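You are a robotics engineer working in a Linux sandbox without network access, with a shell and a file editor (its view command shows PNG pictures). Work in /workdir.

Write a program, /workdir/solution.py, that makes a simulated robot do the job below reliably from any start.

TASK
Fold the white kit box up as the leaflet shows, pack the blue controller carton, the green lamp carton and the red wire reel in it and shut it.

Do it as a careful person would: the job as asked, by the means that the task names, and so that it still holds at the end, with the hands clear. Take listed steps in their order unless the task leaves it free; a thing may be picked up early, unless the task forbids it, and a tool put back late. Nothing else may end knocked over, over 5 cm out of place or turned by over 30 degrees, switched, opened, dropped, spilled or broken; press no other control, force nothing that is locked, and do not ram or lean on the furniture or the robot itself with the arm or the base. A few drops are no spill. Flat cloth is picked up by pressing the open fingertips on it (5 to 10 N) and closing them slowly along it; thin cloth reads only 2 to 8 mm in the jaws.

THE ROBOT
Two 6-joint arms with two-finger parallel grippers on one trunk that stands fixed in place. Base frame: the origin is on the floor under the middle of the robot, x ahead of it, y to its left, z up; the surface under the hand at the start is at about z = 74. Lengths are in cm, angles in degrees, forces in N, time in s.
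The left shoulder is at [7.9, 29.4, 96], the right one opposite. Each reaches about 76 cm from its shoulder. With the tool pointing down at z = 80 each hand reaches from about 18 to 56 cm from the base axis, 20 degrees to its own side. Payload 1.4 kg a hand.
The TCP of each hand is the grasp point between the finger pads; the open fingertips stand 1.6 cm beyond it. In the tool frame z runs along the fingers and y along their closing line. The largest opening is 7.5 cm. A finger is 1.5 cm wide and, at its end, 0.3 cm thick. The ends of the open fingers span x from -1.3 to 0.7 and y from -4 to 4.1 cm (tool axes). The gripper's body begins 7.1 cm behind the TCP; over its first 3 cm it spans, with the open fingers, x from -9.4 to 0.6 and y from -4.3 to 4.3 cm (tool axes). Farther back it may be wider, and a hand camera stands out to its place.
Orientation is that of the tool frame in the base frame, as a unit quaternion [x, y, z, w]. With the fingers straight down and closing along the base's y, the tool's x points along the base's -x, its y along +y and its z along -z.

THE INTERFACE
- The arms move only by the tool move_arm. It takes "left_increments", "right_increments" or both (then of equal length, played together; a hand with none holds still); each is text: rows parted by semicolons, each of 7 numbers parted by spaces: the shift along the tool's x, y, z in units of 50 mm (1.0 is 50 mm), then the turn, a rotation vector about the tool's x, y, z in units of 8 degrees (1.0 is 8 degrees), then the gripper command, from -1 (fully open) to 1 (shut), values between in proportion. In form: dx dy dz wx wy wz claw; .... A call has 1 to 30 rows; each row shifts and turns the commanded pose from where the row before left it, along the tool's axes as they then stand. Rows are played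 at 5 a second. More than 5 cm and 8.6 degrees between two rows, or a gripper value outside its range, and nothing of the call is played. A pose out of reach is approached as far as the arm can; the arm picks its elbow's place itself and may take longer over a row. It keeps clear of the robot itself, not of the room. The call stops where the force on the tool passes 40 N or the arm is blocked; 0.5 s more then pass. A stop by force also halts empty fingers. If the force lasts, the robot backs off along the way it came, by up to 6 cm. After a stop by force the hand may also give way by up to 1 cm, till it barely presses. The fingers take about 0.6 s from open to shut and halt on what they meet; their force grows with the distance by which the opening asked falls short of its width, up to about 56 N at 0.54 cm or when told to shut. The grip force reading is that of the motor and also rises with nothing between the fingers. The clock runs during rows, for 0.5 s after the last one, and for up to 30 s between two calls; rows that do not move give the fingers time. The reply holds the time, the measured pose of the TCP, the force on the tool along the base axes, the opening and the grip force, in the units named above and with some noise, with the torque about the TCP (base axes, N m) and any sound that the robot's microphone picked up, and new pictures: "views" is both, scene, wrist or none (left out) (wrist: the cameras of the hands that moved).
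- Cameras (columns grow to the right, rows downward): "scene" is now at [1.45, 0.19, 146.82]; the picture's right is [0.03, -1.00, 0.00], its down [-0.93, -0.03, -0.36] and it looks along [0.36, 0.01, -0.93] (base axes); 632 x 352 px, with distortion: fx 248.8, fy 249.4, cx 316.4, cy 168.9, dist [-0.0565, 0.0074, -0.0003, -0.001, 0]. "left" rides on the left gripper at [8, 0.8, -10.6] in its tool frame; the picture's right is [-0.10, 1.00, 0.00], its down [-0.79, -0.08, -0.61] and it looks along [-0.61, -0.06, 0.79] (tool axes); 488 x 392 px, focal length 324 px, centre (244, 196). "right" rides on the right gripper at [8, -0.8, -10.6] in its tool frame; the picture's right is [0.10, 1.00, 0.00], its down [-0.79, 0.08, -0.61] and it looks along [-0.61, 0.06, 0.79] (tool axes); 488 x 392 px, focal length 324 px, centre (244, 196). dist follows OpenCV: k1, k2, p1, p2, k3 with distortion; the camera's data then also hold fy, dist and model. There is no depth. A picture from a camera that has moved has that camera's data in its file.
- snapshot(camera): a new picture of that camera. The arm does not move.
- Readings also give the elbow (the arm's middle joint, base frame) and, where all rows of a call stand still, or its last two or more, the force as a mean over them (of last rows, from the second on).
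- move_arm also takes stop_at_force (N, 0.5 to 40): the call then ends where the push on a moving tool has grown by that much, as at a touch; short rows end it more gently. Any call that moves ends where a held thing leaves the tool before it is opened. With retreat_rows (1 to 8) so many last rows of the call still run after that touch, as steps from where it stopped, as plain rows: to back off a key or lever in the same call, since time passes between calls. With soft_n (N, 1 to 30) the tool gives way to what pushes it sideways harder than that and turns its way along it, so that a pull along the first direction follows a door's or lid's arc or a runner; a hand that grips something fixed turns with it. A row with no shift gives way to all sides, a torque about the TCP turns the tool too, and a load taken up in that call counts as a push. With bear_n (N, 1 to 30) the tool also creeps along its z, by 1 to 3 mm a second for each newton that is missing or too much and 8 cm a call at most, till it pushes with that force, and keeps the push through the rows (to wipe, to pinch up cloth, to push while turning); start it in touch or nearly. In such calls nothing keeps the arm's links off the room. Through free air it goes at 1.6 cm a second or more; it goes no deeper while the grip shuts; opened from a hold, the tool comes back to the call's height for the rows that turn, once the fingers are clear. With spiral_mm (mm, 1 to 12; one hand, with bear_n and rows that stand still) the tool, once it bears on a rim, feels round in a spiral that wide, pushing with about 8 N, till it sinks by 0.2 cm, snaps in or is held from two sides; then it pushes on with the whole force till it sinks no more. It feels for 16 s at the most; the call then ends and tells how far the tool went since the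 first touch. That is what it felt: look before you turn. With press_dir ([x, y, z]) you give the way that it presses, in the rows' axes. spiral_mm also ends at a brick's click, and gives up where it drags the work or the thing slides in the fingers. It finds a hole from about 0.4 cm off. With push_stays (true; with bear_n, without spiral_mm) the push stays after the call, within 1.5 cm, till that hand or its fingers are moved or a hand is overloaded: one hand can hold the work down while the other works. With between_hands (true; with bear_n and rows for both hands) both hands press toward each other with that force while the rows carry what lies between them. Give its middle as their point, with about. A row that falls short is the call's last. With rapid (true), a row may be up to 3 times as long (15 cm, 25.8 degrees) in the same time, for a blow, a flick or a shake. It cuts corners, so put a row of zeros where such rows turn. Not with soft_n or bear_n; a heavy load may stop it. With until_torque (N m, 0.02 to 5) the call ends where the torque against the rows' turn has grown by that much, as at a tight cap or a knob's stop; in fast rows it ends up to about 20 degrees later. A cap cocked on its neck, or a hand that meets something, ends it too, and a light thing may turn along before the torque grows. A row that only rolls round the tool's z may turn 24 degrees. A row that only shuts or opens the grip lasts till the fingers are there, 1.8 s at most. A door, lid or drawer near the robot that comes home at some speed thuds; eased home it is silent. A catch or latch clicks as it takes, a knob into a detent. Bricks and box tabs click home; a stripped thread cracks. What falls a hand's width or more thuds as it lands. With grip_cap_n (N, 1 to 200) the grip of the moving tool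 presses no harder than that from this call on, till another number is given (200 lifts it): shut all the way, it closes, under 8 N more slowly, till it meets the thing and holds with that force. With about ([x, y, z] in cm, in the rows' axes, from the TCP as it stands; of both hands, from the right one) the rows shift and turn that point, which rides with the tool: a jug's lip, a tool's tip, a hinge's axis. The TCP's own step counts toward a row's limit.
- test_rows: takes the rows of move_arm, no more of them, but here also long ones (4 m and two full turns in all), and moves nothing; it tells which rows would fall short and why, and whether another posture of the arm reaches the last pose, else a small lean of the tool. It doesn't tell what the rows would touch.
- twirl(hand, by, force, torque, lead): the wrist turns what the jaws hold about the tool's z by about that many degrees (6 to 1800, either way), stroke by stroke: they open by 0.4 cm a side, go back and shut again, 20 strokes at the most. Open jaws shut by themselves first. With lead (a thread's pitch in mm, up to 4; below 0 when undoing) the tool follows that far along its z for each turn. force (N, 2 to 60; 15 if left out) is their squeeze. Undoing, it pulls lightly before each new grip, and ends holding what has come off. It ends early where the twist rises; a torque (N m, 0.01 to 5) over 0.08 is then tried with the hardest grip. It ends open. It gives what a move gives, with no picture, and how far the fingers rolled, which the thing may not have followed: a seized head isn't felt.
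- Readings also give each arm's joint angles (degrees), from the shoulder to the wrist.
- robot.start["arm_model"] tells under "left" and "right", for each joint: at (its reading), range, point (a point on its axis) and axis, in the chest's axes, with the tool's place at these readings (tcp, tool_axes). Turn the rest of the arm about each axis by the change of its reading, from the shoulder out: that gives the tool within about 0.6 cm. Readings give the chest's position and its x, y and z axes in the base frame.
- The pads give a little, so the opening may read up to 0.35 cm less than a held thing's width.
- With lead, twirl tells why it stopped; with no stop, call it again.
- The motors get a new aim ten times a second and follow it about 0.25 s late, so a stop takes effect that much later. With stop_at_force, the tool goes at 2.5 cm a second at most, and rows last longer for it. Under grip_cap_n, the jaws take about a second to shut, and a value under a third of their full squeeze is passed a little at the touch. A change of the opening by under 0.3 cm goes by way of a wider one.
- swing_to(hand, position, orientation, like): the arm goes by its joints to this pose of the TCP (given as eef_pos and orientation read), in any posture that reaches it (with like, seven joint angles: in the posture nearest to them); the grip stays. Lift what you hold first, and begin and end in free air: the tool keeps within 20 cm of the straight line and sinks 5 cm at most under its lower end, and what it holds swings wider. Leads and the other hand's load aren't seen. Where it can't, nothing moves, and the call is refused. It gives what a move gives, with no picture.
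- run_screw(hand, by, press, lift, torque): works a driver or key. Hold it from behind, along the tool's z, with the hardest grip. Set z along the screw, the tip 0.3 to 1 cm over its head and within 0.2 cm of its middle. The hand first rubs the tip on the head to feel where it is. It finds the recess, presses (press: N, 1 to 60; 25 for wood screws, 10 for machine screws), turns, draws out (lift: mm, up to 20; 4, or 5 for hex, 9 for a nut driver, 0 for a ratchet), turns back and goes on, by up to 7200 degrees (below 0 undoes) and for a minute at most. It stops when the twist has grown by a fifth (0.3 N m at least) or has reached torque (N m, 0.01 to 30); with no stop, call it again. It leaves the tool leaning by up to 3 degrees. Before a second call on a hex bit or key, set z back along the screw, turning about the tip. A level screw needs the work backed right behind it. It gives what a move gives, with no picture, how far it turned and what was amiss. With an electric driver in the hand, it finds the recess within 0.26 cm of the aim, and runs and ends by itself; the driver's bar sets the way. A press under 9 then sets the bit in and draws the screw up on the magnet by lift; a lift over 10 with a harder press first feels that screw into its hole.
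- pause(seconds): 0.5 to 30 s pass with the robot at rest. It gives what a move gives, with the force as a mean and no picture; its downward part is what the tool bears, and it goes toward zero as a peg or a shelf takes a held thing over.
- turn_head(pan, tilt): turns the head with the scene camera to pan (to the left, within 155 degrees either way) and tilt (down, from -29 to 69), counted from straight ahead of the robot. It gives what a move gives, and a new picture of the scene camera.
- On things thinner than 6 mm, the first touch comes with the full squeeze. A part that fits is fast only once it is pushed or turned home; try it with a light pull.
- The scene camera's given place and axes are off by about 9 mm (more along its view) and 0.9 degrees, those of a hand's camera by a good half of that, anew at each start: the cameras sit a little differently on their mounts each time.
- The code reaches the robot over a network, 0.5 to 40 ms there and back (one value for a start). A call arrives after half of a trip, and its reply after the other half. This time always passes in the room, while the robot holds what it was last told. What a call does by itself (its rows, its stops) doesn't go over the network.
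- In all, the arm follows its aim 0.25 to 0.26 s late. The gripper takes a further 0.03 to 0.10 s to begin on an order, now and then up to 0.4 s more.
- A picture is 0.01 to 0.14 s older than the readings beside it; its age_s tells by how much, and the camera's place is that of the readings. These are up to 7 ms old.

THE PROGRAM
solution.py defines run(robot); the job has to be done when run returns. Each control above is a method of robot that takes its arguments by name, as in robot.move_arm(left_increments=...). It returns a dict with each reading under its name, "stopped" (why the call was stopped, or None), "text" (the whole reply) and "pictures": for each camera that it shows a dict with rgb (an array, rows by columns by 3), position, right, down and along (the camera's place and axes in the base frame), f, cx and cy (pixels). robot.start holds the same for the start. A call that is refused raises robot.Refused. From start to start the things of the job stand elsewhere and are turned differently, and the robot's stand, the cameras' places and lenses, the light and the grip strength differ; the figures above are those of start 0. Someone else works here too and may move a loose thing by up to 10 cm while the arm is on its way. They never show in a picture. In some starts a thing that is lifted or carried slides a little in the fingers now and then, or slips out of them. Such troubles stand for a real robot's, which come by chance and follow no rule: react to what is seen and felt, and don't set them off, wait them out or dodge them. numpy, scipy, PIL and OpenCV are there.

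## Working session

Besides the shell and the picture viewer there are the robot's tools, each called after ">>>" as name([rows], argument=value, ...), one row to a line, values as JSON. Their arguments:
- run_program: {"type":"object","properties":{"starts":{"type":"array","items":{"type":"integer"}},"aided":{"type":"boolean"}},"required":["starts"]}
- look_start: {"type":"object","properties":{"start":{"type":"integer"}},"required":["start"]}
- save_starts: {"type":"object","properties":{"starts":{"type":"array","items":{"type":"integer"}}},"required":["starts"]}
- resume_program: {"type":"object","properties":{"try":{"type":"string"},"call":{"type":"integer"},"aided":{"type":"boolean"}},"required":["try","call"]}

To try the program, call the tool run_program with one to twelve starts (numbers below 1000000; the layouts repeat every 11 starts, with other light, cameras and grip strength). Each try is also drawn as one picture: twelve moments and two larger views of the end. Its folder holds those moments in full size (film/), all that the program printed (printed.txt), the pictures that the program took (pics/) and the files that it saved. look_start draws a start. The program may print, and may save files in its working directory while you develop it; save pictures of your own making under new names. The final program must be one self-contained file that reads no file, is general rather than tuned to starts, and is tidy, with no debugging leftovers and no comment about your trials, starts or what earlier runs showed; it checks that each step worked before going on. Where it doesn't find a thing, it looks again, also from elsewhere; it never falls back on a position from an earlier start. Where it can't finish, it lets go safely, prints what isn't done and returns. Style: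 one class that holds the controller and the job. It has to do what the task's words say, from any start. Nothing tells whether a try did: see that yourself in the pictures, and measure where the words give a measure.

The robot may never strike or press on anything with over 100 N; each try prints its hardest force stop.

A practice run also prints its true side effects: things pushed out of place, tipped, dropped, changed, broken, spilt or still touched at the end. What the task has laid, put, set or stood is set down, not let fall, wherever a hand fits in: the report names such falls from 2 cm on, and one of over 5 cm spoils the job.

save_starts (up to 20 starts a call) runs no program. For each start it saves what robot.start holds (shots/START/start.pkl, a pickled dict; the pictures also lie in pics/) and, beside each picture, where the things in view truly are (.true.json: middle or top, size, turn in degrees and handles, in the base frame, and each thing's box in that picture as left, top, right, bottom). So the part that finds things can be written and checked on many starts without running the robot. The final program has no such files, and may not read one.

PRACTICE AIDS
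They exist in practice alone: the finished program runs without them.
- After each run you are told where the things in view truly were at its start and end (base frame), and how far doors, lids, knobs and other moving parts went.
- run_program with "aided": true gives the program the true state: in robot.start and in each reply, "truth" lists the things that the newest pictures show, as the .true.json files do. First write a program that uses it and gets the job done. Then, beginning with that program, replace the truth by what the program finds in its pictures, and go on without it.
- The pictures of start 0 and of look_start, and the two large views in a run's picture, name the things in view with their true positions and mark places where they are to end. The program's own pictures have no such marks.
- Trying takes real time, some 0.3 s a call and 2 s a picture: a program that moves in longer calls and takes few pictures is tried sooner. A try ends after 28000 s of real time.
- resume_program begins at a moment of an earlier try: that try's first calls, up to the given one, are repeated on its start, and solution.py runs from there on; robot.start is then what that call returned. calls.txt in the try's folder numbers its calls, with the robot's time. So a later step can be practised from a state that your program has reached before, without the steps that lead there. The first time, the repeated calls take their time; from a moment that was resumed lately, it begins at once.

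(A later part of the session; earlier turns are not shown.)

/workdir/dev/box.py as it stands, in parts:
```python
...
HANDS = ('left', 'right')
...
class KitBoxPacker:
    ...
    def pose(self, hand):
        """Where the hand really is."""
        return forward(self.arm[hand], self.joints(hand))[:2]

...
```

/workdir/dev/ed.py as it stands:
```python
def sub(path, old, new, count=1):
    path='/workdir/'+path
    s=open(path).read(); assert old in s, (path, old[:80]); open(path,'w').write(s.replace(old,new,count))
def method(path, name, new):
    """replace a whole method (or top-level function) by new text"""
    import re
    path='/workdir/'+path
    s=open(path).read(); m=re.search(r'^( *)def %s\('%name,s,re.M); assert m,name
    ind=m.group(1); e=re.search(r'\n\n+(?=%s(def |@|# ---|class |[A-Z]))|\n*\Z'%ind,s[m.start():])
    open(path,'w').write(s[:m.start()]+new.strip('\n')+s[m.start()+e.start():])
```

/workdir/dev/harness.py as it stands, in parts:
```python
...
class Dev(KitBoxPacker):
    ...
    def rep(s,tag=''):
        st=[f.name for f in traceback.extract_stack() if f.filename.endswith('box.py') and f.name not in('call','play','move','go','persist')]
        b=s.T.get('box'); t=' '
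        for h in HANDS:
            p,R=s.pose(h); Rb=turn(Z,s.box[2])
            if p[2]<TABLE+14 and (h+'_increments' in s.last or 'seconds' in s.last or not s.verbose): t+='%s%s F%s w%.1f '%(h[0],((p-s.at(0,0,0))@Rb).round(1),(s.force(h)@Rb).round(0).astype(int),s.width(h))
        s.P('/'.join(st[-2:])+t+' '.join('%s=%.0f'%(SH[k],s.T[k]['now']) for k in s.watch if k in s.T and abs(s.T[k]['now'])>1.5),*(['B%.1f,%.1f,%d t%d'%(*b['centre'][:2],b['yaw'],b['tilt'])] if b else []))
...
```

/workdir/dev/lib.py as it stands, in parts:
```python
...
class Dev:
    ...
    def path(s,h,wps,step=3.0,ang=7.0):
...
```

>>> run_program(starts=[0,1,3,4,5,6,7,8,9,10], aided=true)

```text
start 0: the program ran to its end; ended at 3 s after 1 calls; force stops 0; side effects: none; picture: runs/065_start0/film.png
truly, at the start (base frame, cm): white kit box middle [41.4, 5.3, 74.1], turned -72.0 degrees; blue controller carton middle [48.2, 29.4, 74.9], turned 101.0 degrees; white kit box inside top [41.6, 5.4, 74.3], turned -72.0 degrees; green lamp carton middle [53.8, -11.6, 74.9], turned 55.0 degrees; red wire reel middle [38.1, -16.1, 74.9], turned -119.0 degrees; white kit box left side middle [38.0, 16.0, 74.1], turned to -0.0 degrees (shut 90.0, open 0.0); white kit box left front ear middle [29.2, 13.2, 74.1], turned to -0.0 degrees (shut 90.0, open 0.0); white kit box left back ear middle [46.8, 18.8, 74.1], turned to 0.0 degrees (shut 90.0, open 0.0); white kit box front wall middle [32.6, 2.5, 74.1], turned to -0.0 degrees (shut 90.0, open 0.0); white kit box wall top middle [29.9, 1.7, 74.1], turned to -0.0 degrees (shut 90.0, open 0.0); white kit box back wall middle [50.2, 8.1, 74.1], turned to -0.0 degrees (shut 90.0, open 0.0); white kit box inner wall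 middle [27.1, 0.8, 74.1], turned to -0.0 degrees (shut 90.0, open 0.0); white kit box left lid wing middle [55.7, 20.4, 74.1], turned to 0.0 degrees (shut 90.0, open 0.0); white kit box lid middle [58.5, 10.7, 74.1], turned to -0.0 degrees (shut 90.0, open 0.0); white kit box right side middle [44.8, -5.4, 74.1], turned to -0.0 degrees (shut 90.0, open 0.0); white kit box right front ear middle [36.0, -8.2, 74.1], turned to -0.0 degrees (shut 90.0, open 0.0)
truly, at the end (base frame, cm): white kit box middle [41.4, 5.3, 74.1], turned -72.0 degrees; blue controller carton middle [48.2, 29.4, 74.9], turned 101.0 degrees; white kit box inside top [41.6, 5.4, 74.3], turned -72.0 degrees; green lamp carton middle [53.8, -11.6, 74.9], turned 55.0 degrees; red wire reel middle [38.1, -16.1, 74.9], turned -119.0 degrees; white kit box left side middle [38.0, 16.0, 74.1], turned to -0.0 degrees (shut 90.0, open 0.0); white kit box left front ear middle [29.2, 13.2, 74.1], turned to -0.0 degrees (shut 90.0, open 0.0); white kit box left back ear middle [46.8, 18.8, 74.1], turned to 0.0 degrees (shut 90.0, open 0.0); white kit box right front ear middle [36.0, -8.2, 74.1], turned to -0.0 degrees (shut 90.0, open 0.0); white kit box left lid wing middle [55.7, 20.4, 74.1], turned to 0.0 degrees (shut 90.0, open 0.0); white kit box right side middle [44.8, -5.4, 74.1], turned to -0.0 degrees (shut 90.0, open 0.0); white kit box front wall middle [32.6, 2.5, 74.1], turned to -0.0 degrees (shut 90.0, open 0.0); white kit box back wall middle [50.2, 8.1, 74.1], turned to -0.0 degrees (shut 90.0, open 0.0); white kit box wall top middle [29.9, 1.7, 74.1], turned to -0.0 degrees (shut 90.0, open 0.0); white kit box inner wall middle [27.1, 0.8, 74.1], turned to -0.0 degrees (shut 90.0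, open 0.0)
truly, parts that move: white kit box left side turns from 90 (shut) to 0 (open) degrees: -0 at the start, -0 to -0 on the way, -0 at the end; white kit box left front ear turns from 90 (shut) to 0 (open) degrees: -0 at the start, -0 to -0 on the way, -0 at the end; white kit box left back ear turns from 90 (shut) to 0 (open) degrees: 0 at the start, 0 to 0 on the way, 0 at the end; white kit box front wall turns from 90 (shut) to 0 (open) degrees: -0 at the start, -0 to -0 on the way, -0 at the end; white kit box wall top turns from 90 (shut) to 0 (open) degrees: -0 at the start, -0 to -0 on the way, -0 at the end; white kit box back wall turns from 90 (shut) to 0 (open) degrees: -0 at the start, -0 to -0 on the way, -0 at the end; white kit box inner wall turns from 90 (shut) to 0 (open) degrees: -0 at the start, -0 to -0 on the way, -0 at the end; white kit box left lid wing turns from 90 (shut) to 0 (open) degrees: 0 at the start, 0 to 0 on the way, 0 at the end
FAILED 'NoneType' object is not subscriptable

start 1: the program ran to its end; ended at 4 s after 1 calls; force stops 0; side effects: none; picture: runs/065_start1/film.png
truly, at the start (base frame, cm): white kit box middle [33.1, 9.7, 74.1], turned -116.0 degrees; blue controller carton middle [40.9, 30.3, 74.9], turned -129.0 degrees; white kit box inside top [33.2, 9.6, 74.3], turned -116.0 degrees; green lamp carton middle [27.9, -28.6, 74.9], turned 153.0 degrees; red wire reel middle [37.9, -25.2, 74.9], turned -120.0 degrees; white kit box front wall middle [24.8, 13.8, 74.1], turned to -0.0 degrees (shut 90.0, open 0.0); white kit box wall top middle [22.2, 15.0, 74.1], turned to -0.0 degrees (shut 90.0, open 0.0); white kit box right side middle [28.2, -0.4, 74.1], turned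 to -0.0 degrees (shut 90.0, open 0.0); white kit box inner wall middle [19.6, 16.3, 74.1], turned to -0.0 degrees (shut 90.0, open 0.0); white kit box right front ear middle [19.8, 3.7, 74.1], turned to -0.0 degrees (shut 90.0, open 0.0); white kit box right back ear middle [36.4, -4.4, 74.1], turned to 0.0 degrees (shut 90.0, open 0.0); white kit box left front ear middle [29.7, 23.8, 74.1], turned to -0.0 degrees (shut 90.0, open 0.0); white kit box left side middle [38.0, 19.8, 74.1], turned to -0.0 degrees (shut 90.0, open 0.0); white kit box back wall middle [41.4, 5.7, 74.1], turned to -0.0 degrees (shut 90.0, open 0.0); white kit box right lid wing middle [45.0, -7.3, 74.1], turned to 0.0 degrees (shut 90.0, open 0.0); white kit box left back ear middle [46.2, 15.8, 74.1], turned to 0.0 degrees (shut 90.0, open 0.0)
truly, at the end (base frame, cm): white kit box middle [33.1, 9.7, 74.1], turned -116.0 degrees; blue controller carton middle [40.9, 30.3, 74.9], turned -129.0 degrees; white kit box inside top [33.2, 9.6, 74.3], turned -116.0 degrees; green lamp carton middle [27.9, -28.6, 74.9], turned 153.0 degrees; red wire reel middle [37.9, -25.2, 74.9], turned -120.0 degrees; white kit box left front ear middle [29.7, 23.8, 74.1], turned to -0.0 degrees (shut 90.0, open 0.0); white kit box left side middle [38.0, 19.8, 74.1], turned to -0.0 degrees (shut 90.0, open 0.0); white kit box inner wall middle [19.6, 16.3, 74.1], turned to -0.0 degrees (shut 90.0, open 0.0); white kit box wall top middle [22.2, 15.0, 74.1], turned to -0.0 degrees (shut 90.0, open 0.0); white kit box front wall middle [24.8, 13.8, 74.1], turned to -0.0 degrees (shut 90.0, open 0.0); white kit box left back ear middle [46.2, 15.8, 74.1], turned to 0.0 degrees (shut 90.0, open 0.0); white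 kit box right lid wing middle [45.0, -7.3, 74.1], turned to 0.0 degrees (shut 90.0, open 0.0); white kit box right back ear middle [36.4, -4.4, 74.1], turned to 0.0 degrees (shut 90.0, open 0.0); white kit box back wall middle [41.4, 5.7, 74.1], turned to -0.0 degrees (shut 90.0, open 0.0); white kit box right front ear middle [19.8, 3.7, 74.1], turned to -0.0 degrees (shut 90.0, open 0.0); white kit box left lid wing middle [53.9, 10.8, 74.1], turned to 0.0 degrees (shut 90.0, open 0.0)
truly, parts that move: white kit box front wall turns from 90 (shut) to 0 (open) degrees: -0 at the start, -0 to -0 on the way, -0 at the end; white kit box wall top turns from 90 (shut) to 0 (open) degrees: -0 at the start, -0 to -0 on the way, -0 at the end; white kit box right side turns from 90 (shut) to 0 (open) degrees: -0 at the start, -0 to -0 on the way, -0 at the end; white kit box inner wall turns from 90 (shut) to 0 (open) degrees: -0 at the start, -0 to -0 on the way, -0 at the end; white kit box right front ear turns from 90 (shut) to 0 (open) degrees: -0 at the start, -0 to -0 on the way, -0 at the end; white kit box right back ear turns from 90 (shut) to 0 (open) degrees: 0 at the start, 0 to 0 on the way, 0 at the end; white kit box left front ear turns from 90 (shut) to 0 (open) degrees: -0 at the start, -0 to -0 on the way, -0 at the end; white kit box left side turns from 90 (shut) to 0 (open) degrees: -0 at the start, -0 to -0 on the way, -0 at the end
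FAILED 'NoneType' object is not subscriptable

start 3: the program ran to its end; ended at 3 s after 1 calls; force stops 0; side effects: none; picture: runs/065_start3/film.png
truly, at the start (base frame, cm): white kit box middle [40.3, 4.3, 74.1], turned -65.0 degrees; blue controller carton middle [36.7, 26.3, 74.9], turned -105.0 degrees; white kit box inside top [40.5, 4.4, 74.3], turned -65.0 degrees; green lamp carton middle [39.8, -20.7, 74.9], turned -94.0 degrees; red wire reel middle [55.1, -15.4, 74.9], turned -40.0 degrees; white kit box right front ear middle [36.6, -9.7, 74.1], turned to -0.0 degrees (shut 90.0, open 0.0); white kit box inner wall middle [26.8, -1.9, 74.1], turned to -0.0 degrees (shut 90.0, open 0.0); white kit box wall top middle [29.3, -0.8, 74.1], turned to -0.0 degrees (shut 90.0, open 0.0); white kit box front wall middle [32.0, 0.5, 74.1], turned to -0.0 degrees (shut 90.0, open 0.0); white kit box right side middle [45.0, -5.9, 74.1], turned to -0.0 degrees (shut 90.0, open 0.0); white kit box left front ear middle [27.2, 10.6, 74.1], turned to -0.0 degrees (shut 90.0, open 0.0); white kit box left side middle [35.6, 14.5, 74.1], turned to -0.0 degrees (shut 90.0, open 0.0); white kit box left back ear middle [44.0, 18.3, 74.1], turned to 0.0 degrees (shut 90.0, open 0.0); white kit box back wall middle [48.7, 8.2, 74.1], turned to -0.0 degrees (shut 90.0, open 0.0); white kit box right back ear middle [53.4, -2.0, 74.1], turned to 0.0 degrees (shut 90.0, open 0.0); white kit box left lid wing middle [52.7, 21.1, 74.1], turned to 0.0 degrees (shut 90.0, open 0.0)
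truly, at the end (base frame, cm): white kit box middle [40.3, 4.3, 74.1], turned -65.0 degrees; blue controller carton middle [36.7, 26.3, 74.9], turned -105.0 degrees; white kit box inside top [40.5, 4.4, 74.3], turned -65.0 degrees; green lamp carton middle [39.8, -20.7, 74.9], turned -94.0 degrees; red wire reel middle [55.1, -15.4, 74.9], turned -40.0 degrees; white kit box left back ear middle [44.0, 18.3, 74.1], turned to 0.0 degrees (shut 90.0, open 0.0); white kit box left side middle [35.6, 14.5, 74.1], turned to -0.0 degrees (shut 90.0, open 0.0); white kit box left front ear middle [27.2, 10.6, 74.1], turned to -0.0 degrees (shut 90.0, open 0.0); white kit box left lid wing middle [52.7, 21.1, 74.1], turned to 0.0 degrees (shut 90.0, open 0.0); white kit box right front ear middle [36.6, -9.7, 74.1], turned to -0.0 degrees (shut 90.0, open 0.0); white kit box back wall middle [48.7, 8.2, 74.1], turned to -0.0 degrees (shut 90.0, open 0.0); white kit box right side middle [45.0, -5.9, 74.1], turned to -0.0 degrees (shut 90.0, open 0.0); white kit box inner wall middle [26.8, -1.9, 74.1], turned to -0.0 degrees (shut 90.0, open 0.0); white kit box lid middle [56.6, 11.8, 74.1], turned to -0.0 degrees (shut 90.0, open 0.0); white kit box wall top middle [29.3, -0.8, 74.1], turned to -0.0 degrees (shut 90.0, open 0.0); white kit box front wall middle [32.0, 0.5, 74.1], turned to -0.0 degrees (shut 90.0, open 0.0)
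truly, parts that move: white kit box right front ear turns from 90 (shut) to 0 (open) degrees: -0 at the start, -0 to -0 on the way, -0 at the end; white kit box inner wall turns from 90 (shut) to 0 (open) degrees: -0 at the start, -0 to -0 on the way, -0 at the end; white kit box wall top turns from 90 (shut) to 0 (open) degrees: -0 at the start, -0 to -0 on the way, -0 at the end; white kit box front wall turns from 90 (shut) to 0 (open) degrees: -0 at the start, -0 to -0 on the way, -0 at the end; white kit box right side turns from 90 (shut) to 0 (open) degrees: -0 at the start, -0 to -0 on the way, -0 at the end; white kit box left front ear turns from 90 (shut) to 0 (open) degrees: -0 at the start, -0 to -0 on the way, -0 at the end; white kit box left side turns from 90 (shut) to 0 (open) degrees: -0 at the start, -0 to -0 on the way, -0 at the end; white kit box left back ear turns from 90 (shut) to 0 (open) degrees: 0 at the start, 0 to 0 on the way, 0 at the end
FAILED 'NoneType' object is not subscriptable

start 4: the program ran to its end; ended at 3 s after 1 calls; force stops 0; side effects: none; picture: runs/065_start4/film.png
truly, at the start (base frame, cm): white kit box middle [42.6, 12.9, 74.1], turned -117.0 degrees; blue controller carton middle [47.0, 43.5, 74.9], turned 15.0 degrees; white kit box inside top [42.7, 12.8, 74.3], turned -117.0 degrees; green lamp carton middle [42.5, -18.2, 74.9], turned -95.0 degrees; red wire reel middle [56.6, -14.8, 74.9], turned 71.0 degrees; white kit box inner wall middle [29.2, 19.7, 74.1], turned to -0.0 degrees (shut 90.0, open 0.0); white kit box wall top middle [31.8, 18.4, 74.1], turned to -0.0 degrees (shut 90.0, open 0.0); white kit box front wall middle [34.3, 17.1, 74.1], turned to -0.0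 degrees (shut 90.0, open 0.0); white kit box right front ear middle [29.2, 7.1, 74.1], turned to -0.0 degrees (shut 90.0, open 0.0); white kit box left front ear middle [39.4, 27.1, 74.1], turned to -0.0 degrees (shut 90.0, open 0.0); white kit box right side middle [37.5, 2.9, 74.1], turned to -0.0 degrees (shut 90.0, open 0.0); white kit box left side middle [47.6, 22.9, 74.1], turned to -0.0 degrees (shut 90.0, open 0.0); white kit box back wall middle [50.8, 8.7, 74.1], turned to -0.0 degrees (shut 90.0, open 0.0); white kit box right back ear middle [45.7, -1.2, 74.1], turned to 0.0 degrees (shut 90.0, open 0.0); white kit box left back ear middle [55.8, 18.7, 74.1], turned to 0.0 degrees (shut 90.0, open 0.0); white kit box lid middle [58.5, 4.8, 74.1], turned to -0.0 degrees (shut 90.0, open 0.0)
truly, at the end (base frame, cm): white kit box middle [42.6, 12.9, 74.1], turned -117.0 degrees; blue controller carton middle [47.0, 43.5, 74.9], turned 15.0 degrees; white kit box inside top [42.7, 12.8, 74.3], turned -117.0 degrees; green lamp carton middle [42.5, -18.2, 74.9], turned -95.0 degrees; red wire reel middle [56.6, -14.8, 74.9], turned 71.0 degrees; white kit box left front ear middle [39.4, 27.1, 74.1], turned to -0.0 degrees (shut 90.0, open 0.0); white kit box inner wall middle [29.2, 19.7, 74.1], turned to -0.0 degrees (shut 90.0, open 0.0); white kit box wall top middle [31.8, 18.4, 74.1], turned to -0.0 degrees (shut 90.0, open 0.0); white kit box front wall middle [34.3, 17.1, 74.1], turned to -0.0 degrees (shut 90.0, open 0.0); white kit box left side middle [47.6, 22.9, 74.1], turned to -0.0 degrees (shut 90.0, open 0.0); white kit box right front ear middle [29.2, 7.1, 74.1], turned to -0.0 degrees (shut 90.0, open 0.0); white kit box left back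 ear middle [55.8, 18.7, 74.1], turned to 0.0 degrees (shut 90.0, open 0.0); white kit box back wall middle [50.8, 8.7, 74.1], turned to -0.0 degrees (shut 90.0, open 0.0); white kit box right side middle [37.5, 2.9, 74.1], turned to -0.0 degrees (shut 90.0, open 0.0)
truly, parts that move: white kit box inner wall turns from 90 (shut) to 0 (open) degrees: -0 at the start, -0 to -0 on the way, -0 at the end; white kit box wall top turns from 90 (shut) to 0 (open) degrees: -0 at the start, -0 to -0 on the way, -0 at the end; white kit box front wall turns from 90 (shut) to 0 (open) degrees: -0 at the start, -0 to -0 on the way, -0 at the end; white kit box right front ear turns from 90 (shut) to 0 (open) degrees: -0 at the start, -0 to -0 on the way, -0 at the end; white kit box left front ear turns from 90 (shut) to 0 (open) degrees: -0 at the start, -0 to -0 on the way, -0 at the end; white kit box right side turns from 90 (shut) to 0 (open) degrees: -0 at the start, -0 to -0 on the way, -0 at the end; white kit box left side turns from 90 (shut) to 0 (open) degrees: -0 at the start, -0 to -0 on the way, -0 at the end; white kit box back wall turns from 90 (shut) to 0 (open) degrees: -0 at the start, -0 to -0 on the way, -0 at the end
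FAILED 'NoneType' object is not subscriptable

start 5: the program ran to its end; ended at 3 s after 1 calls; force stops 0; side effects: none; picture: runs/065_start5/film.png
truly, at the start (base frame, cm): white kit box middle [43.0, 6.1, 74.1], turned -113.0 degrees; blue controller carton middle [37.4, 38.9, 74.9], turned 71.0 degrees; white kit box inside top [43.1, 6.0, 74.3], turned -113.0 degrees; green lamp carton middle [31.7, -10.3, 74.9], turned 168.0 degrees; red wire reel middle [46.1, -22.6, 74.9], turned -59.0 degrees; white kit box right side middle [38.6, -4.3, 74.1], turned to -0.0 degrees (shut 90.0, open 0.0); white kit box right front ear middle [30.1, -0.7, 74.1], turned to -0.0 degrees (shut 90.0, open 0.0); white kit box inner wall middle [29.2, 11.9, 74.1], turned to -0.0 degrees (shut 90.0, open 0.0); white kit box wall top middle [31.8, 10.8, 74.1], turned to -0.0 degrees (shut 90.0, open 0.0); white kit box right back ear middle [47.1, -7.8, 74.1], turned to 0.0 degrees (shut 90.0, open 0.0); white kit box front wall middle [34.4, 9.7, 74.1], turned to -0.0 degrees (shut 90.0, open 0.0); white kit box left front ear middle [38.8, 20.0, 74.1], turned to -0.0 degrees (shut 90.0, open 0.0); white kit box left side middle [47.3, 16.4, 74.1], turned to -0.0 degrees (shut 90.0, open 0.0); white kit box back wall middle [51.5, 2.5, 74.1], turned to -0.0 degrees (shut 90.0, open 0.0); white kit box right lid wing middle [55.9, -10.3, 74.1], turned to 0.0 degrees (shut 90.0, open 0.0); white kit box lid middle [59.5, -0.8, 74.1], turned to -0.0 degrees (shut 90.0, open 0.0)
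truly, at the end (base frame, cm): white kit box middle [43.0, 6.1, 74.1], turned -113.0 degrees; blue controller carton middle [37.4, 38.9, 74.9], turned 71.0 degrees; white kit box inside top [43.1, 6.0, 74.3], turned -113.0 degrees; green lamp carton middle [31.7, -10.3, 74.9], turned 168.0 degrees; red wire reel middle [46.1, -22.6, 74.9], turned -59.0 degrees; white kit box left front ear middle [38.8, 20.0, 74.1], turned to -0.0 degrees (shut 90.0, open 0.0); white kit box inner wall middle [29.2, 11.9, 74.1], turned to -0.0 degrees (shut 90.0, open 0.0); white kit box wall top middle [31.8, 10.8, 74.1], turned to -0.0 degrees (shut 90.0, open 0.0); white kit box left side middle [47.3, 16.4, 74.1], turned to -0.0 degrees (shut 90.0, open 0.0); white kit box front wall middle [34.4, 9.7, 74.1], turned to -0.0 degrees (shut 90.0, open 0.0); white kit box right back ear middle [47.1, -7.8, 74.1], turned to 0.0 degrees (shut 90.0, open 0.0); white kit box right side middle [38.6, -4.3, 74.1], turned to -0.0 degrees (shut 90.0, open 0.0); white kit box left back ear middle [55.8, 12.9, 74.1], turned to 0.0 degrees (shut 90.0, open 0.0); white kit box right front ear middle [30.1, -0.7, 74.1], turned to -0.0 degrees (shut 90.0, open 0.0); white kit box right lid wing middle [55.9, -10.3, 74.1], turned to 0.0 degrees (shut 90.0, open 0.0)
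truly, parts that move: white kit box right side turns from 90 (shut) to 0 (open) degrees: -0 at the start, -0 to -0 on the way, -0 at the end; white kit box right front ear turns from 90 (shut) to 0 (open) degrees: -0 at the start, -0 to -0 on the way, -0 at the end; white kit box inner wall turns from 90 (shut) to 0 (open) degrees: -0 at the start, -0 to -0 on the way, -0 at the end; white kit box wall top turns from 90 (shut) to 0 (open) degrees: -0 at the start, -0 to -0 on the way, -0 at the end; white kit box right back ear turns from 90 (shut) to 0 (open) degrees: 0 at the start, 0 to 0 on the way, 0 at the end; white kit box front wall turns from 90 (shut) to 0 (open) degrees: -0 at the start, -0 to -0 on the way, -0 at the end; white kit box left front ear turns from 90 (shut) to 0 (open) degrees: -0 at the start, -0 to -0 on the way, -0 at the end; white kit box left side turns from 90 (shut) to 0 (open) degrees: -0 at the start, -0 to -0 on the way, -0 at the end
FAILED 'NoneType' object is not subscriptable

start 6: the program ran to its end; ended at 4 s after 1 calls; force stops 0; side effects: none; picture: runs/065_start6/film.png
truly, at the start (base frame, cm): white kit box middle [40.4, -2.8, 74.1], turned -69.0 degrees; blue controller carton middle [35.5, 17.3, 74.9], turned 165.0 degrees; white kit box inside top [40.6, -2.7, 74.3], turned -69.0 degrees; green lamp carton middle [49.6, -23.9, 74.9], turned -169.0 degrees; red wire reel middle [25.4, -31.4, 74.9], turned -29.0 degrees; white kit box left front ear middle [27.7, 4.3, 74.1], turned to -0.0 degrees (shut 90.0, open 0.0); white kit box left side middle [36.4, 7.7, 74.1], turned to -0.0 degrees (shut 90.0, open 0.0); white kit box front wall middle [31.8, -6.1, 74.1], turned to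 -0.0 degrees (shut 90.0, open 0.0); white kit box wall top middle [29.1, -7.1, 74.1], turned to -0.0 degrees (shut 90.0, open 0.0); white kit box inner wall middle [26.4, -8.2, 74.1], turned to -0.0 degrees (shut 90.0, open 0.0); white kit box right front ear middle [35.8, -16.6, 74.1], turned to -0.0 degrees (shut 90.0, open 0.0); white kit box left back ear middle [44.9, 11.0, 74.1], turned to 0.0 degrees (shut 90.0, open 0.0); white kit box right side middle [44.4, -13.3, 74.1], turned to -0.0 degrees (shut 90.0, open 0.0); white kit box back wall middle [49.0, 0.5, 74.1], turned to -0.0 degrees (shut 90.0, open 0.0); white kit box right back ear middle [53.0, -9.9, 74.1], turned to 0.0 degrees (shut 90.0, open 0.0); white kit box left lid wing middle [53.8, 13.2, 74.1], turned to 0.0 degrees (shut 90.0, open 0.0)
truly, at the end (base frame, cm): white kit box middle [40.4, -2.8, 74.1], turned -69.0 degrees; blue controller carton middle [35.5, 17.3, 74.9], turned 165.0 degrees; white kit box inside top [40.6, -2.7, 74.3], turned -69.0 degrees; green lamp carton middle [49.6, -23.9, 74.9], turned -169.0 degrees; red wire reel middle [25.4, -31.4, 74.9], turned -29.0 degrees; white kit box right front ear middle [35.8, -16.6, 74.1], turned to -0.0 degrees (shut 90.0, open 0.0); white kit box right side middle [44.4, -13.3, 74.1], turned to -0.0 degrees (shut 90.0, open 0.0); white kit box inner wall middle [26.4, -8.2, 74.1], turned to -0.0 degrees (shut 90.0, open 0.0); white kit box wall top middle [29.1, -7.1, 74.1], turned to -0.0 degrees (shut 90.0, open 0.0); white kit box left back ear middle [44.9, 11.0, 74.1], turned to 0.0 degrees (shut 90.0, open 0.0); white kit box left side middle [36.4, 7.7, 74.1], turned to -0.0 degrees (shut 90.0, open 0.0); white kit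 box front wall middle [31.8, -6.1, 74.1], turned to -0.0 degrees (shut 90.0, open 0.0); white kit box left front ear middle [27.7, 4.3, 74.1], turned to -0.0 degrees (shut 90.0, open 0.0); white kit box left lid wing middle [53.8, 13.2, 74.1], turned to 0.0 degrees (shut 90.0, open 0.0); white kit box right back ear middle [53.0, -9.9, 74.1], turned to 0.0 degrees (shut 90.0, open 0.0)
truly, parts that move: white kit box left front ear turns from 90 (shut) to 0 (open) degrees: -0 at the start, -0 to -0 on the way, -0 at the end; white kit box left side turns from 90 (shut) to 0 (open) degrees: -0 at the start, -0 to -0 on the way, -0 at the end; white kit box front wall turns from 90 (shut) to 0 (open) degrees: -0 at the start, -0 to -0 on the way, -0 at the end; white kit box wall top turns from 90 (shut) to 0 (open) degrees: -0 at the start, -0 to -0 on the way, -0 at the end; white kit box inner wall turns from 90 (shut) to 0 (open) degrees: -0 at the start, -0 to -0 on the way, -0 at the end; white kit box right front ear turns from 90 (shut) to 0 (open) degrees: -0 at the start, -0 to -0 on the way, -0 at the end; white kit box left back ear turns from 90 (shut) to 0 (open) degrees: 0 at the start, 0 to 0 on the way, 0 at the end; white kit box right side turns from 90 (shut) to 0 (open) degrees: -0 at the start, -0 to -0 on the way, -0 at the end
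FAILED 'NoneType' object is not subscriptable

start 7: the program ran to its end; ended at 3 s after 1 calls; force stops 0; side effects: none; picture: runs/065_start7/film.png
truly, at the start (base frame, cm): white kit box middle [49.0, -3.1, 74.1], turned -178.0 degrees; blue controller carton middle [34.0, 22.0, 74.9], turned 58.0 degrees; white kit box inside top [49.0, -3.2, 74.3], turned -178.0 degrees; green lamp carton middle [30.5, -11.0, 74.9], turned 61.0 degrees; red wire reel middle [38.3, -33.2, 74.9], turned 127.0 degrees; white kit box right lid wing middle [39.4, -21.6, 74.1], turned to 0.0 degrees (shut 90.0, open 0.0); white kit box right back ear middle [38.1, -12.6, 74.1], turned to 0.0 degrees (shut 90.0, open 0.0); white kit box lid middle [49.5, -21.0, 74.1], turned to -0.0 degrees (shut 90.0, open 0.0); white kit box right side middle [37.8, -3.4, 74.1], turned to -0.0 degrees (shut 90.0, open 0.0); white kit box back wall middle [49.3, -12.3, 74.1], turned to -0.0 degrees (shut 90.0, open 0.0); white kit box lid flap middle [49.7, -29.2, 74.1], turned to 0.0 degrees (shut 90.0, open 0.0); white kit box right front ear middle [37.6, 5.9, 74.1], turned to -0.0 degrees (shut 90.0, open 0.0); white kit box left lid wing middle [59.6, -21.0, 74.1], turned to 0.0 degrees (shut 90.0, open 0.0); white kit box left back ear middle [60.5, -11.9, 74.1], turned to 0.0 degrees (shut 90.0, open 0.0); white kit box wall top middle [48.7, 9.0, 74.1], turned to -0.0 degrees (shut 90.0, open 0.0); white kit box inner wall middle [48.6, 11.9, 74.1], turned to -0.0 degrees (shut 90.0, open 0.0)
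truly, at the end (base frame, cm): white kit box middle [49.0, -3.1, 74.1], turned -178.0 degrees; blue controller carton middle [34.0, 22.0, 74.9], turned 58.0 degrees; white kit box inside top [49.0, -3.2, 74.3], turned -178.0 degrees; green lamp carton middle [30.5, -11.0, 74.9], turned 61.0 degrees; red wire reel middle [38.3, -33.2, 74.9], turned 127.0 degrees; white kit box right lid wing middle [39.4, -21.6, 74.1], turned to 0.0 degrees (shut 90.0, open 0.0); white kit box lid flap middle [49.7, -29.2, 74.1], turned to 0.0 degrees (shut 90.0, open 0.0); white kit box lid middle [49.5, -21.0, 74.1], turned to -0.0 degrees (shut 90.0, open 0.0); white kit box right back ear middle [38.1, -12.6, 74.1], turned to 0.0 degrees (shut 90.0, open 0.0); white kit box inner wall middle [48.6, 11.9, 74.1], turned to -0.0 degrees (shut 90.0, open 0.0); white kit box back wall middle [49.3, -12.3, 74.1], turned to -0.0 degrees (shut 90.0, open 0.0); white kit box right front ear middle [37.6, 5.9, 74.1], turned to -0.0 degrees (shut 90.0, open 0.0); white kit box left lid wing middle [59.6, -21.0, 74.1], turned to 0.0 degrees (shut 90.0, open 0.0); white kit box wall top middle [48.7, 9.0, 74.1], turned to -0.0 degrees (shut 90.0, open 0.0); white kit box right side middle [37.8, -3.4, 74.1], turned to -0.0 degrees (shut 90.0, open 0.0); white kit box front wall middle [48.8, 6.1, 74.1], turned to -0.0 degrees (shut 90.0, open 0.0)
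truly, parts that move: white kit box right lid wing turns from 90 (shut) to 0 (open) degrees: 0 at the start, 0 to 0 on the way, 0 at the end; white kit box right back ear turns from 90 (shut) to 0 (open) degrees: 0 at the start, 0 to 0 on the way, 0 at the end; white kit box lid turns from 90 (shut) to 0 (open) degrees: -0 at the start, -0 to -0 on the way, -0 at the end; white kit box right side turns from 90 (shut) to 0 (open) degrees: -0 at the start, -0 to -0 on the way, -0 at the end; white kit box back wall turns from 90 (shut) to 0 (open) degrees: -0 at the start, -0 to -0 on the way, -0 at the end; white kit box lid flap turns from 90 (shut) to 0 (open) degrees: 0 at the start, 0 to 0 on the way, 0 at the end; white kit box right front ear turns from 90 (shut) to 0 (open) degrees: -0 at the start, -0 to -0 on the way, -0 at the end; white kit box left lid wing turns from 90 (shut) to 0 (open) degrees: 0 at the start, 0 to 0 on the way, 0 at the end
FAILED 'NoneType' object is not subscriptable

start 8: the program ran to its end; ended at 3 s after 1 calls; force stops 0; side effects: none; picture: runs/065_start8/film.png
truly, at the start (base frame, cm): white kit box middle [45.1, 12.5, 74.1], turned -46.0 degrees; blue controller carton middle [22.5, 1.0, 74.9], turned -106.0 degrees; white kit box inside top [45.2, 12.6, 74.3], turned -46.0 degrees; green lamp carton middle [50.6, -18.0, 74.9], turned 44.0 degrees; red wire reel middle [32.2, -11.6, 74.9], turned -117.0 degrees; white kit box left front ear middle [30.7, 14.2, 74.1], turned to -0.0 degrees (shut 90.0, open 0.0); white kit box front wall middle [38.4, 6.1, 74.1], turned to -0.0 degrees (shut 90.0, open 0.0); white kit box wall top middle [36.3, 4.1, 74.1], turned to -0.0 degrees (shut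 90.0, open 0.0); white kit box inner wall middle [34.3, 2.2, 74.1], turned to -0.0 degrees (shut 90.0, open 0.0); white kit box left side middle [37.3, 20.6, 74.1], turned to -0.0 degrees (shut 90.0, open 0.0); white kit box right front ear middle [46.1, -2.0, 74.1], turned to -0.0 degrees (shut 90.0, open 0.0); white kit box left back ear middle [44.0, 27.0, 74.1], turned to 0.0 degrees (shut 90.0, open 0.0); white kit box back wall middle [51.8, 18.9, 74.1], turned to -0.0 degrees (shut 90.0, open 0.0); white kit box right side middle [52.8, 4.4, 74.1], turned to -0.0 degrees (shut 90.0, open 0.0); white kit box right back ear middle [59.5, 10.8, 74.1], turned to 0.0 degrees (shut 90.0, open 0.0); white kit box left lid wing middle [51.3, 32.4, 74.1], turned to 0.0 degrees (shut 90.0, open 0.0)
truly, at the end (base frame, cm): white kit box middle [45.1, 12.5, 74.1], turned -46.0 degrees; blue controller carton middle [22.5, 1.0, 74.9], turned -106.0 degrees; white kit box inside top [45.2, 12.6, 74.3], turned -46.0 degrees; green lamp carton middle [50.6, -18.0, 74.9], turned 44.0 degrees; red wire reel middle [32.2, -11.6, 74.9], turned -117.0 degrees; white kit box left back ear middle [44.0, 27.0, 74.1], turned to 0.0 degrees (shut 90.0, open 0.0); white kit box left side middle [37.3, 20.6, 74.1], turned to -0.0 degrees (shut 90.0, open 0.0); white kit box left lid wing middle [51.3, 32.4, 74.1], turned to 0.0 degrees (shut 90.0, open 0.0); white kit box left front ear middle [30.7, 14.2, 74.1], turned to -0.0 degrees (shut 90.0, open 0.0); white kit box back wall middle [51.8, 18.9, 74.1], turned to -0.0 degrees (shut 90.0, open 0.0); white kit box lid middle [58.0, 24.9, 74.1], turned to -0.0 degrees (shut 90.0, open 0.0); white kit box front wall middle [38.4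, 6.1, 74.1], turned to -0.0 degrees (shut 90.0, open 0.0); white kit box lid flap middle [64.0, 30.6, 74.1], turned to 0.0 degrees (shut 90.0, open 0.0); white kit box wall top middle [36.3, 4.1, 74.1], turned to -0.0 degrees (shut 90.0, open 0.0); white kit box inner wall middle [34.3, 2.2, 74.1], turned to -0.0 degrees (shut 90.0, open 0.0)
truly, parts that move: white kit box left front ear turns from 90 (shut) to 0 (open) degrees: -0 at the start, -0 to -0 on the way, -0 at the end; white kit box front wall turns from 90 (shut) to 0 (open) degrees: -0 at the start, -0 to -0 on the way, -0 at the end; white kit box wall top turns from 90 (shut) to 0 (open) degrees: -0 at the start, -0 to -0 on the way, -0 at the end; white kit box inner wall turns from 90 (shut) to 0 (open) degrees: -0 at the start, -0 to -0 on the way, -0 at the end; white kit box left side turns from 90 (shut) to 0 (open) degrees: -0 at the start, -0 to -0 on the way, -0 at the end; white kit box right front ear turns from 90 (shut) to 0 (open) degrees: -0 at the start, -0 to -0 on the way, -0 at the end; white kit box left back ear turns from 90 (shut) to 0 (open) degrees: 0 at the start, 0 to 0 on the way, 0 at the end; white kit box back wall turns from 90 (shut) to 0 (open) degrees: -0 at the start, -0 to -0 on the way, -0 at the end
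FAILED 'NoneType' object is not subscriptable

start 9: the program ran to its end; ended at 3 s after 1 calls; force stops 0; side effects: none; picture: runs/065_start9/film.png
truly, at the start (base frame, cm): white kit box middle [52.8, -9.4, 74.1], turned -26.0 degrees; blue controller carton middle [35.3, 11.2, 74.9], turned 138.0 degrees; white kit box inside top [52.9, -9.2, 74.3], turned -26.0 degrees; green lamp carton middle [34.2, 0.1, 74.9], turned 168.0 degrees; red wire reel middle [30.2, -31.0, 74.9], turned 76.0 degrees; white kit box left front ear middle [38.6, -12.7, 74.1], turned to -0.0 degrees (shut 90.0, open 0.0); white kit box inner wall middle [46.1, -22.8, 74.1], turned to -0.0 degrees (shut 90.0, open 0.0); white kit box wall top middle [47.4, -20.2, 74.1], turned to -0.0 degrees (shut 90.0, open 0.0); white kit box front wall middle [48.7, -17.6, 74.1], turned to -0.0 degrees (shut 90.0, open 0.0); white kit box left side middle [42.7, -4.4, 74.1], turned to -0.0 degrees (shut 90.0, open 0.0); white kit box right front ear middle [58.7, -22.6, 74.1], turned to -0.0 degrees (shut 90.0, open 0.0); white kit box left back ear middle [46.8, 3.8, 74.1], turned to 0.0 degrees (shut 90.0, open 0.0); white kit box right side middle [62.8, -14.3, 74.1], turned to -0.0 degrees (shut 90.0, open 0.0); white kit box back wall middle [56.9, -1.1, 74.1], turned to -0.0 degrees (shut 90.0, open 0.0); white kit box right back ear middle [66.9, -6.1, 74.1], turned to 0.0 degrees (shut 90.0, open 0.0); white kit box left lid wing middle [51.8, 11.5, 74.1], turned to 0.0 degrees (shut 90.0, open 0.0)
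truly, at the end (base frame, cm): white kit box middle [52.8, -9.4, 74.1], turned -26.0 degrees; blue controller carton middle [35.3, 11.2, 74.9], turned 138.0 degrees; white kit box inside top [52.9, -9.2, 74.3], turned -26.0 degrees; green lamp carton middle [34.2, 0.1, 74.9], turned 168.0 degrees; red wire reel middle [30.2, -31.0, 74.9], turned 76.0 degrees; white kit box inner wall middle [46.1, -22.8, 74.1], turned to -0.0 degrees (shut 90.0, open 0.0); white kit box wall top middle [47.4, -20.2, 74.1], turned to -0.0 degrees (shut 90.0, open 0.0); white kit box left front ear middle [38.6, -12.7, 74.1], turned to -0.0 degrees (shut 90.0, open 0.0); white kit box front wall middle [48.7, -17.6, 74.1], turned to -0.0 degrees (shut 90.0, open 0.0); white kit box right front ear middle [58.7, -22.6, 74.1], turned to -0.0 degrees (shut 90.0, open 0.0); white kit box left lid wing middle [51.8, 11.5, 74.1], turned to 0.0 degrees (shut 90.0, open 0.0); white kit box left side middle [42.7, -4.4, 74.1], turned to -0.0 degrees (shut 90.0, open 0.0)
truly, parts that move: white kit box left front ear turns from 90 (shut) to 0 (open) degrees: -0 at the start, -0 to -0 on the way, -0 at the end; white kit box inner wall turns from 90 (shut) to 0 (open) degrees: -0 at the start, -0 to -0 on the way, -0 at the end; white kit box wall top turns from 90 (shut) to 0 (open) degrees: -0 at the start, -0 to -0 on the way, -0 at the end; white kit box front wall turns from 90 (shut) to 0 (open) degrees: -0 at the start, -0 to -0 on the way, -0 at the end; white kit box left side turns from 90 (shut) to 0 (open) degrees: -0 at the start, -0 to -0 on the way, -0 at the end; white kit box right front ear turns from 90 (shut) to 0 (open) degrees: -0 at the start, -0 to -0 on the way, -0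 at the end; white kit box left back ear turns from 90 (shut) to 0 (open) degrees: 0 at the start, 0 to 0 on the way, 0 at the end; white kit box right side turns from 90 (shut) to 0 (open) degrees: -0 at the start, -0 to -0 on the way, -0 at the end
FAILED 'NoneType' object is not subscriptable

start 10: the program ran to its end; ended at 4 s after 1 calls; force stops 0; side effects: none; picture: runs/065_start10/film.png
truly, at the start (base frame, cm): white kit box middle [41.7, -10.6, 74.1], turned -49.0 degrees; blue controller carton middle [23.9, 26.0, 74.9], turned -136.0 degrees; white kit box inside top [41.8, -10.5, 74.3], turned -49.0 degrees; green lamp carton middle [31.6, -44.0, 74.9], turned -171.0 degrees; red wire reel middle [43.5, -38.0, 74.9], turned -107.0 degrees; white kit box left side middle [34.4, -2.1, 74.1], turned to -0.0 degrees (shut 90.0, open 0.0); white kit box left front ear middle [27.4, -8.1, 74.1], turned to -0.0 degrees (shut 90.0, open 0.0); white kit box left back ear middle [41.4, 3.8, 74.1], turned to 0.0 degrees (shut 90.0, open 0.0); white kit box front wall middle [34.6, -16.6, 74.1], turned to -0.0 degrees (shut 90.0, open 0.0); white kit box wall top middle [32.5, -18.5, 74.1], turned to -0.0 degrees (shut 90.0, open 0.0); white kit box back wall middle [48.7, -4.6, 74.1], turned to -0.0 degrees (shut 90.0, open 0.0); white kit box left lid wing middle [49.0, 8.9, 74.1], turned to 0.0 degrees (shut 90.0, open 0.0); white kit box inner wall middle [30.3, -20.4, 74.1], turned to -0.0 degrees (shut 90.0, open 0.0); white kit box lid middle [55.3, 1.0, 74.1], turned to -0.0 degrees (shut 90.0, open 0.0); white kit box right side middle [49.0, -19.2, 74.1], turned to -0.0 degrees (shut 90.0, open 0.0); white kit box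 right front ear middle [41.9, -25.2, 74.1], turned to -0.0 degrees (shut 90.0, open 0.0)
truly, at the end (base frame, cm): white kit box middle [41.7, -10.6, 74.1], turned -49.0 degrees; blue controller carton middle [23.9, 26.0, 74.9], turned -136.0 degrees; white kit box inside top [41.8, -10.5, 74.3], turned -49.0 degrees; green lamp carton middle [31.6, -44.0, 74.9], turned -171.0 degrees; red wire reel middle [43.5, -38.0, 74.9], turned -107.0 degrees; white kit box right front ear middle [41.9, -25.2, 74.1], turned to -0.0 degrees (shut 90.0, open 0.0); white kit box inner wall middle [30.3, -20.4, 74.1], turned to -0.0 degrees (shut 90.0, open 0.0); white kit box wall top middle [32.5, -18.5, 74.1], turned to -0.0 degrees (shut 90.0, open 0.0); white kit box front wall middle [34.6, -16.6, 74.1], turned to -0.0 degrees (shut 90.0, open 0.0); white kit box right side middle [49.0, -19.2, 74.1], turned to -0.0 degrees (shut 90.0, open 0.0); white kit box left front ear middle [27.4, -8.1, 74.1], turned to -0.0 degrees (shut 90.0, open 0.0); white kit box left lid wing middle [49.0, 8.9, 74.1], turned to 0.0 degrees (shut 90.0, open 0.0); white kit box right back ear middle [55.9, -13.2, 74.1], turned to 0.0 degrees (shut 90.0, open 0.0); white kit box left back ear middle [41.4, 3.8, 74.1], turned to 0.0 degrees (shut 90.0, open 0.0); white kit box left side middle [34.4, -2.1, 74.1], turned to -0.0 degrees (shut 90.0, open 0.0)
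truly, parts that move: white kit box left side turns from 90 (shut) to 0 (open) degrees: -0 at the start, -0 to -0 on the way, -0 at the end; white kit box left front ear turns from 90 (shut) to 0 (open) degrees: -0 at the start, -0 to -0 on the way, -0 at the end; white kit box left back ear turns from 90 (shut) to 0 (open) degrees: 0 at the start, 0 to 0 on the way, 0 at the end; white kit box front wall turns from 90 (shut) to 0 (open) degrees: -0 at the start, -0 to -0 on the way, -0 at the end; white kit box wall top turns from 90 (shut) to 0 (open) degrees: -0 at the start, -0 to -0 on the way, -0 at the end; white kit box back wall turns from 90 (shut) to 0 (open) degrees: -0 at the start, -0 to -0 on the way, -0 at the end; white kit box left lid wing turns from 90 (shut) to 0 (open) degrees: 0 at the start, 0 to 0 on the way, 0 at the end; white kit box inner wall turns from 90 (shut) to 0 (open) degrees: -0 at the start, -0 to -0 on the way, -0 at the end
FAILED 'NoneType' object is not subscriptable
```

```bash
cd /workdir; for d in runs/065_*; do echo "== $d $(grep MARK $d/log.txt | tail -1)"; grep -E "TROUBLE|FAILED" $d/log.txt | cut -c1-170; done
```

```text
== runs/065_start0 
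1 FAILED TypeError("'NoneType' object is not subscriptable") [('travel', 532), ('play', 481), ('call', 29), ('rep', 35)]
== runs/065_start1 
1 FAILED TypeError("'NoneType' object is not subscriptable") [('travel', 532), ('play', 481), ('call', 29), ('rep', 35)]
== runs/065_start10 
1 FAILED TypeError("'NoneType' object is not subscriptable") [('travel', 532), ('play', 481), ('call', 29), ('rep', 35)]
== runs/065_start3 
1 FAILED TypeError("'NoneType' object is not subscriptable") [('travel', 532), ('play', 481), ('call', 29), ('rep', 35)]
== runs/065_start4 
1 FAILED TypeError("'NoneType' object is not subscriptable") [('travel', 532), ('play', 481), ('call', 29), ('rep', 35)]
== runs/065_start5 
1 FAILED TypeError("'NoneType' object is not subscriptable") [('travel', 532), ('play', 481), ('call', 29), ('rep', 35)]
== runs/065_start6 
1 FAILED TypeError("'NoneType' object is not subscriptable") [('travel', 532), ('play', 481), ('call', 29), ('rep', 35)]
== runs/065_start7 
1 FAILED TypeError("'NoneType' object is not subscriptable") [('travel', 532), ('play', 481), ('call', 29), ('rep', 35)]
== runs/065_start8 
1 FAILED TypeError("'NoneType' object is not subscriptable") [('travel', 532), ('play', 481), ('call', 29), ('rep', 35)]
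== runs/065_start9 
1 FAILED TypeError("'NoneType' object is not subscriptable") [('travel', 532), ('play', 481), ('call', 29), ('rep', 35)]
```

```bash
cd /workdir && python3 - <<'EOF'
import sys; sys.path.insert(0,'dev')
from ed import *
sub('dev/harness.py',"        for h in HANDS:\n            p,R=s.pose(h); Rb","        for h in HANDS if s.box is not None else ():\n            p,R=s.pose(h); Rb")
EOF
rm -rf runs/065_*/pics
```

```text
(no output)
```

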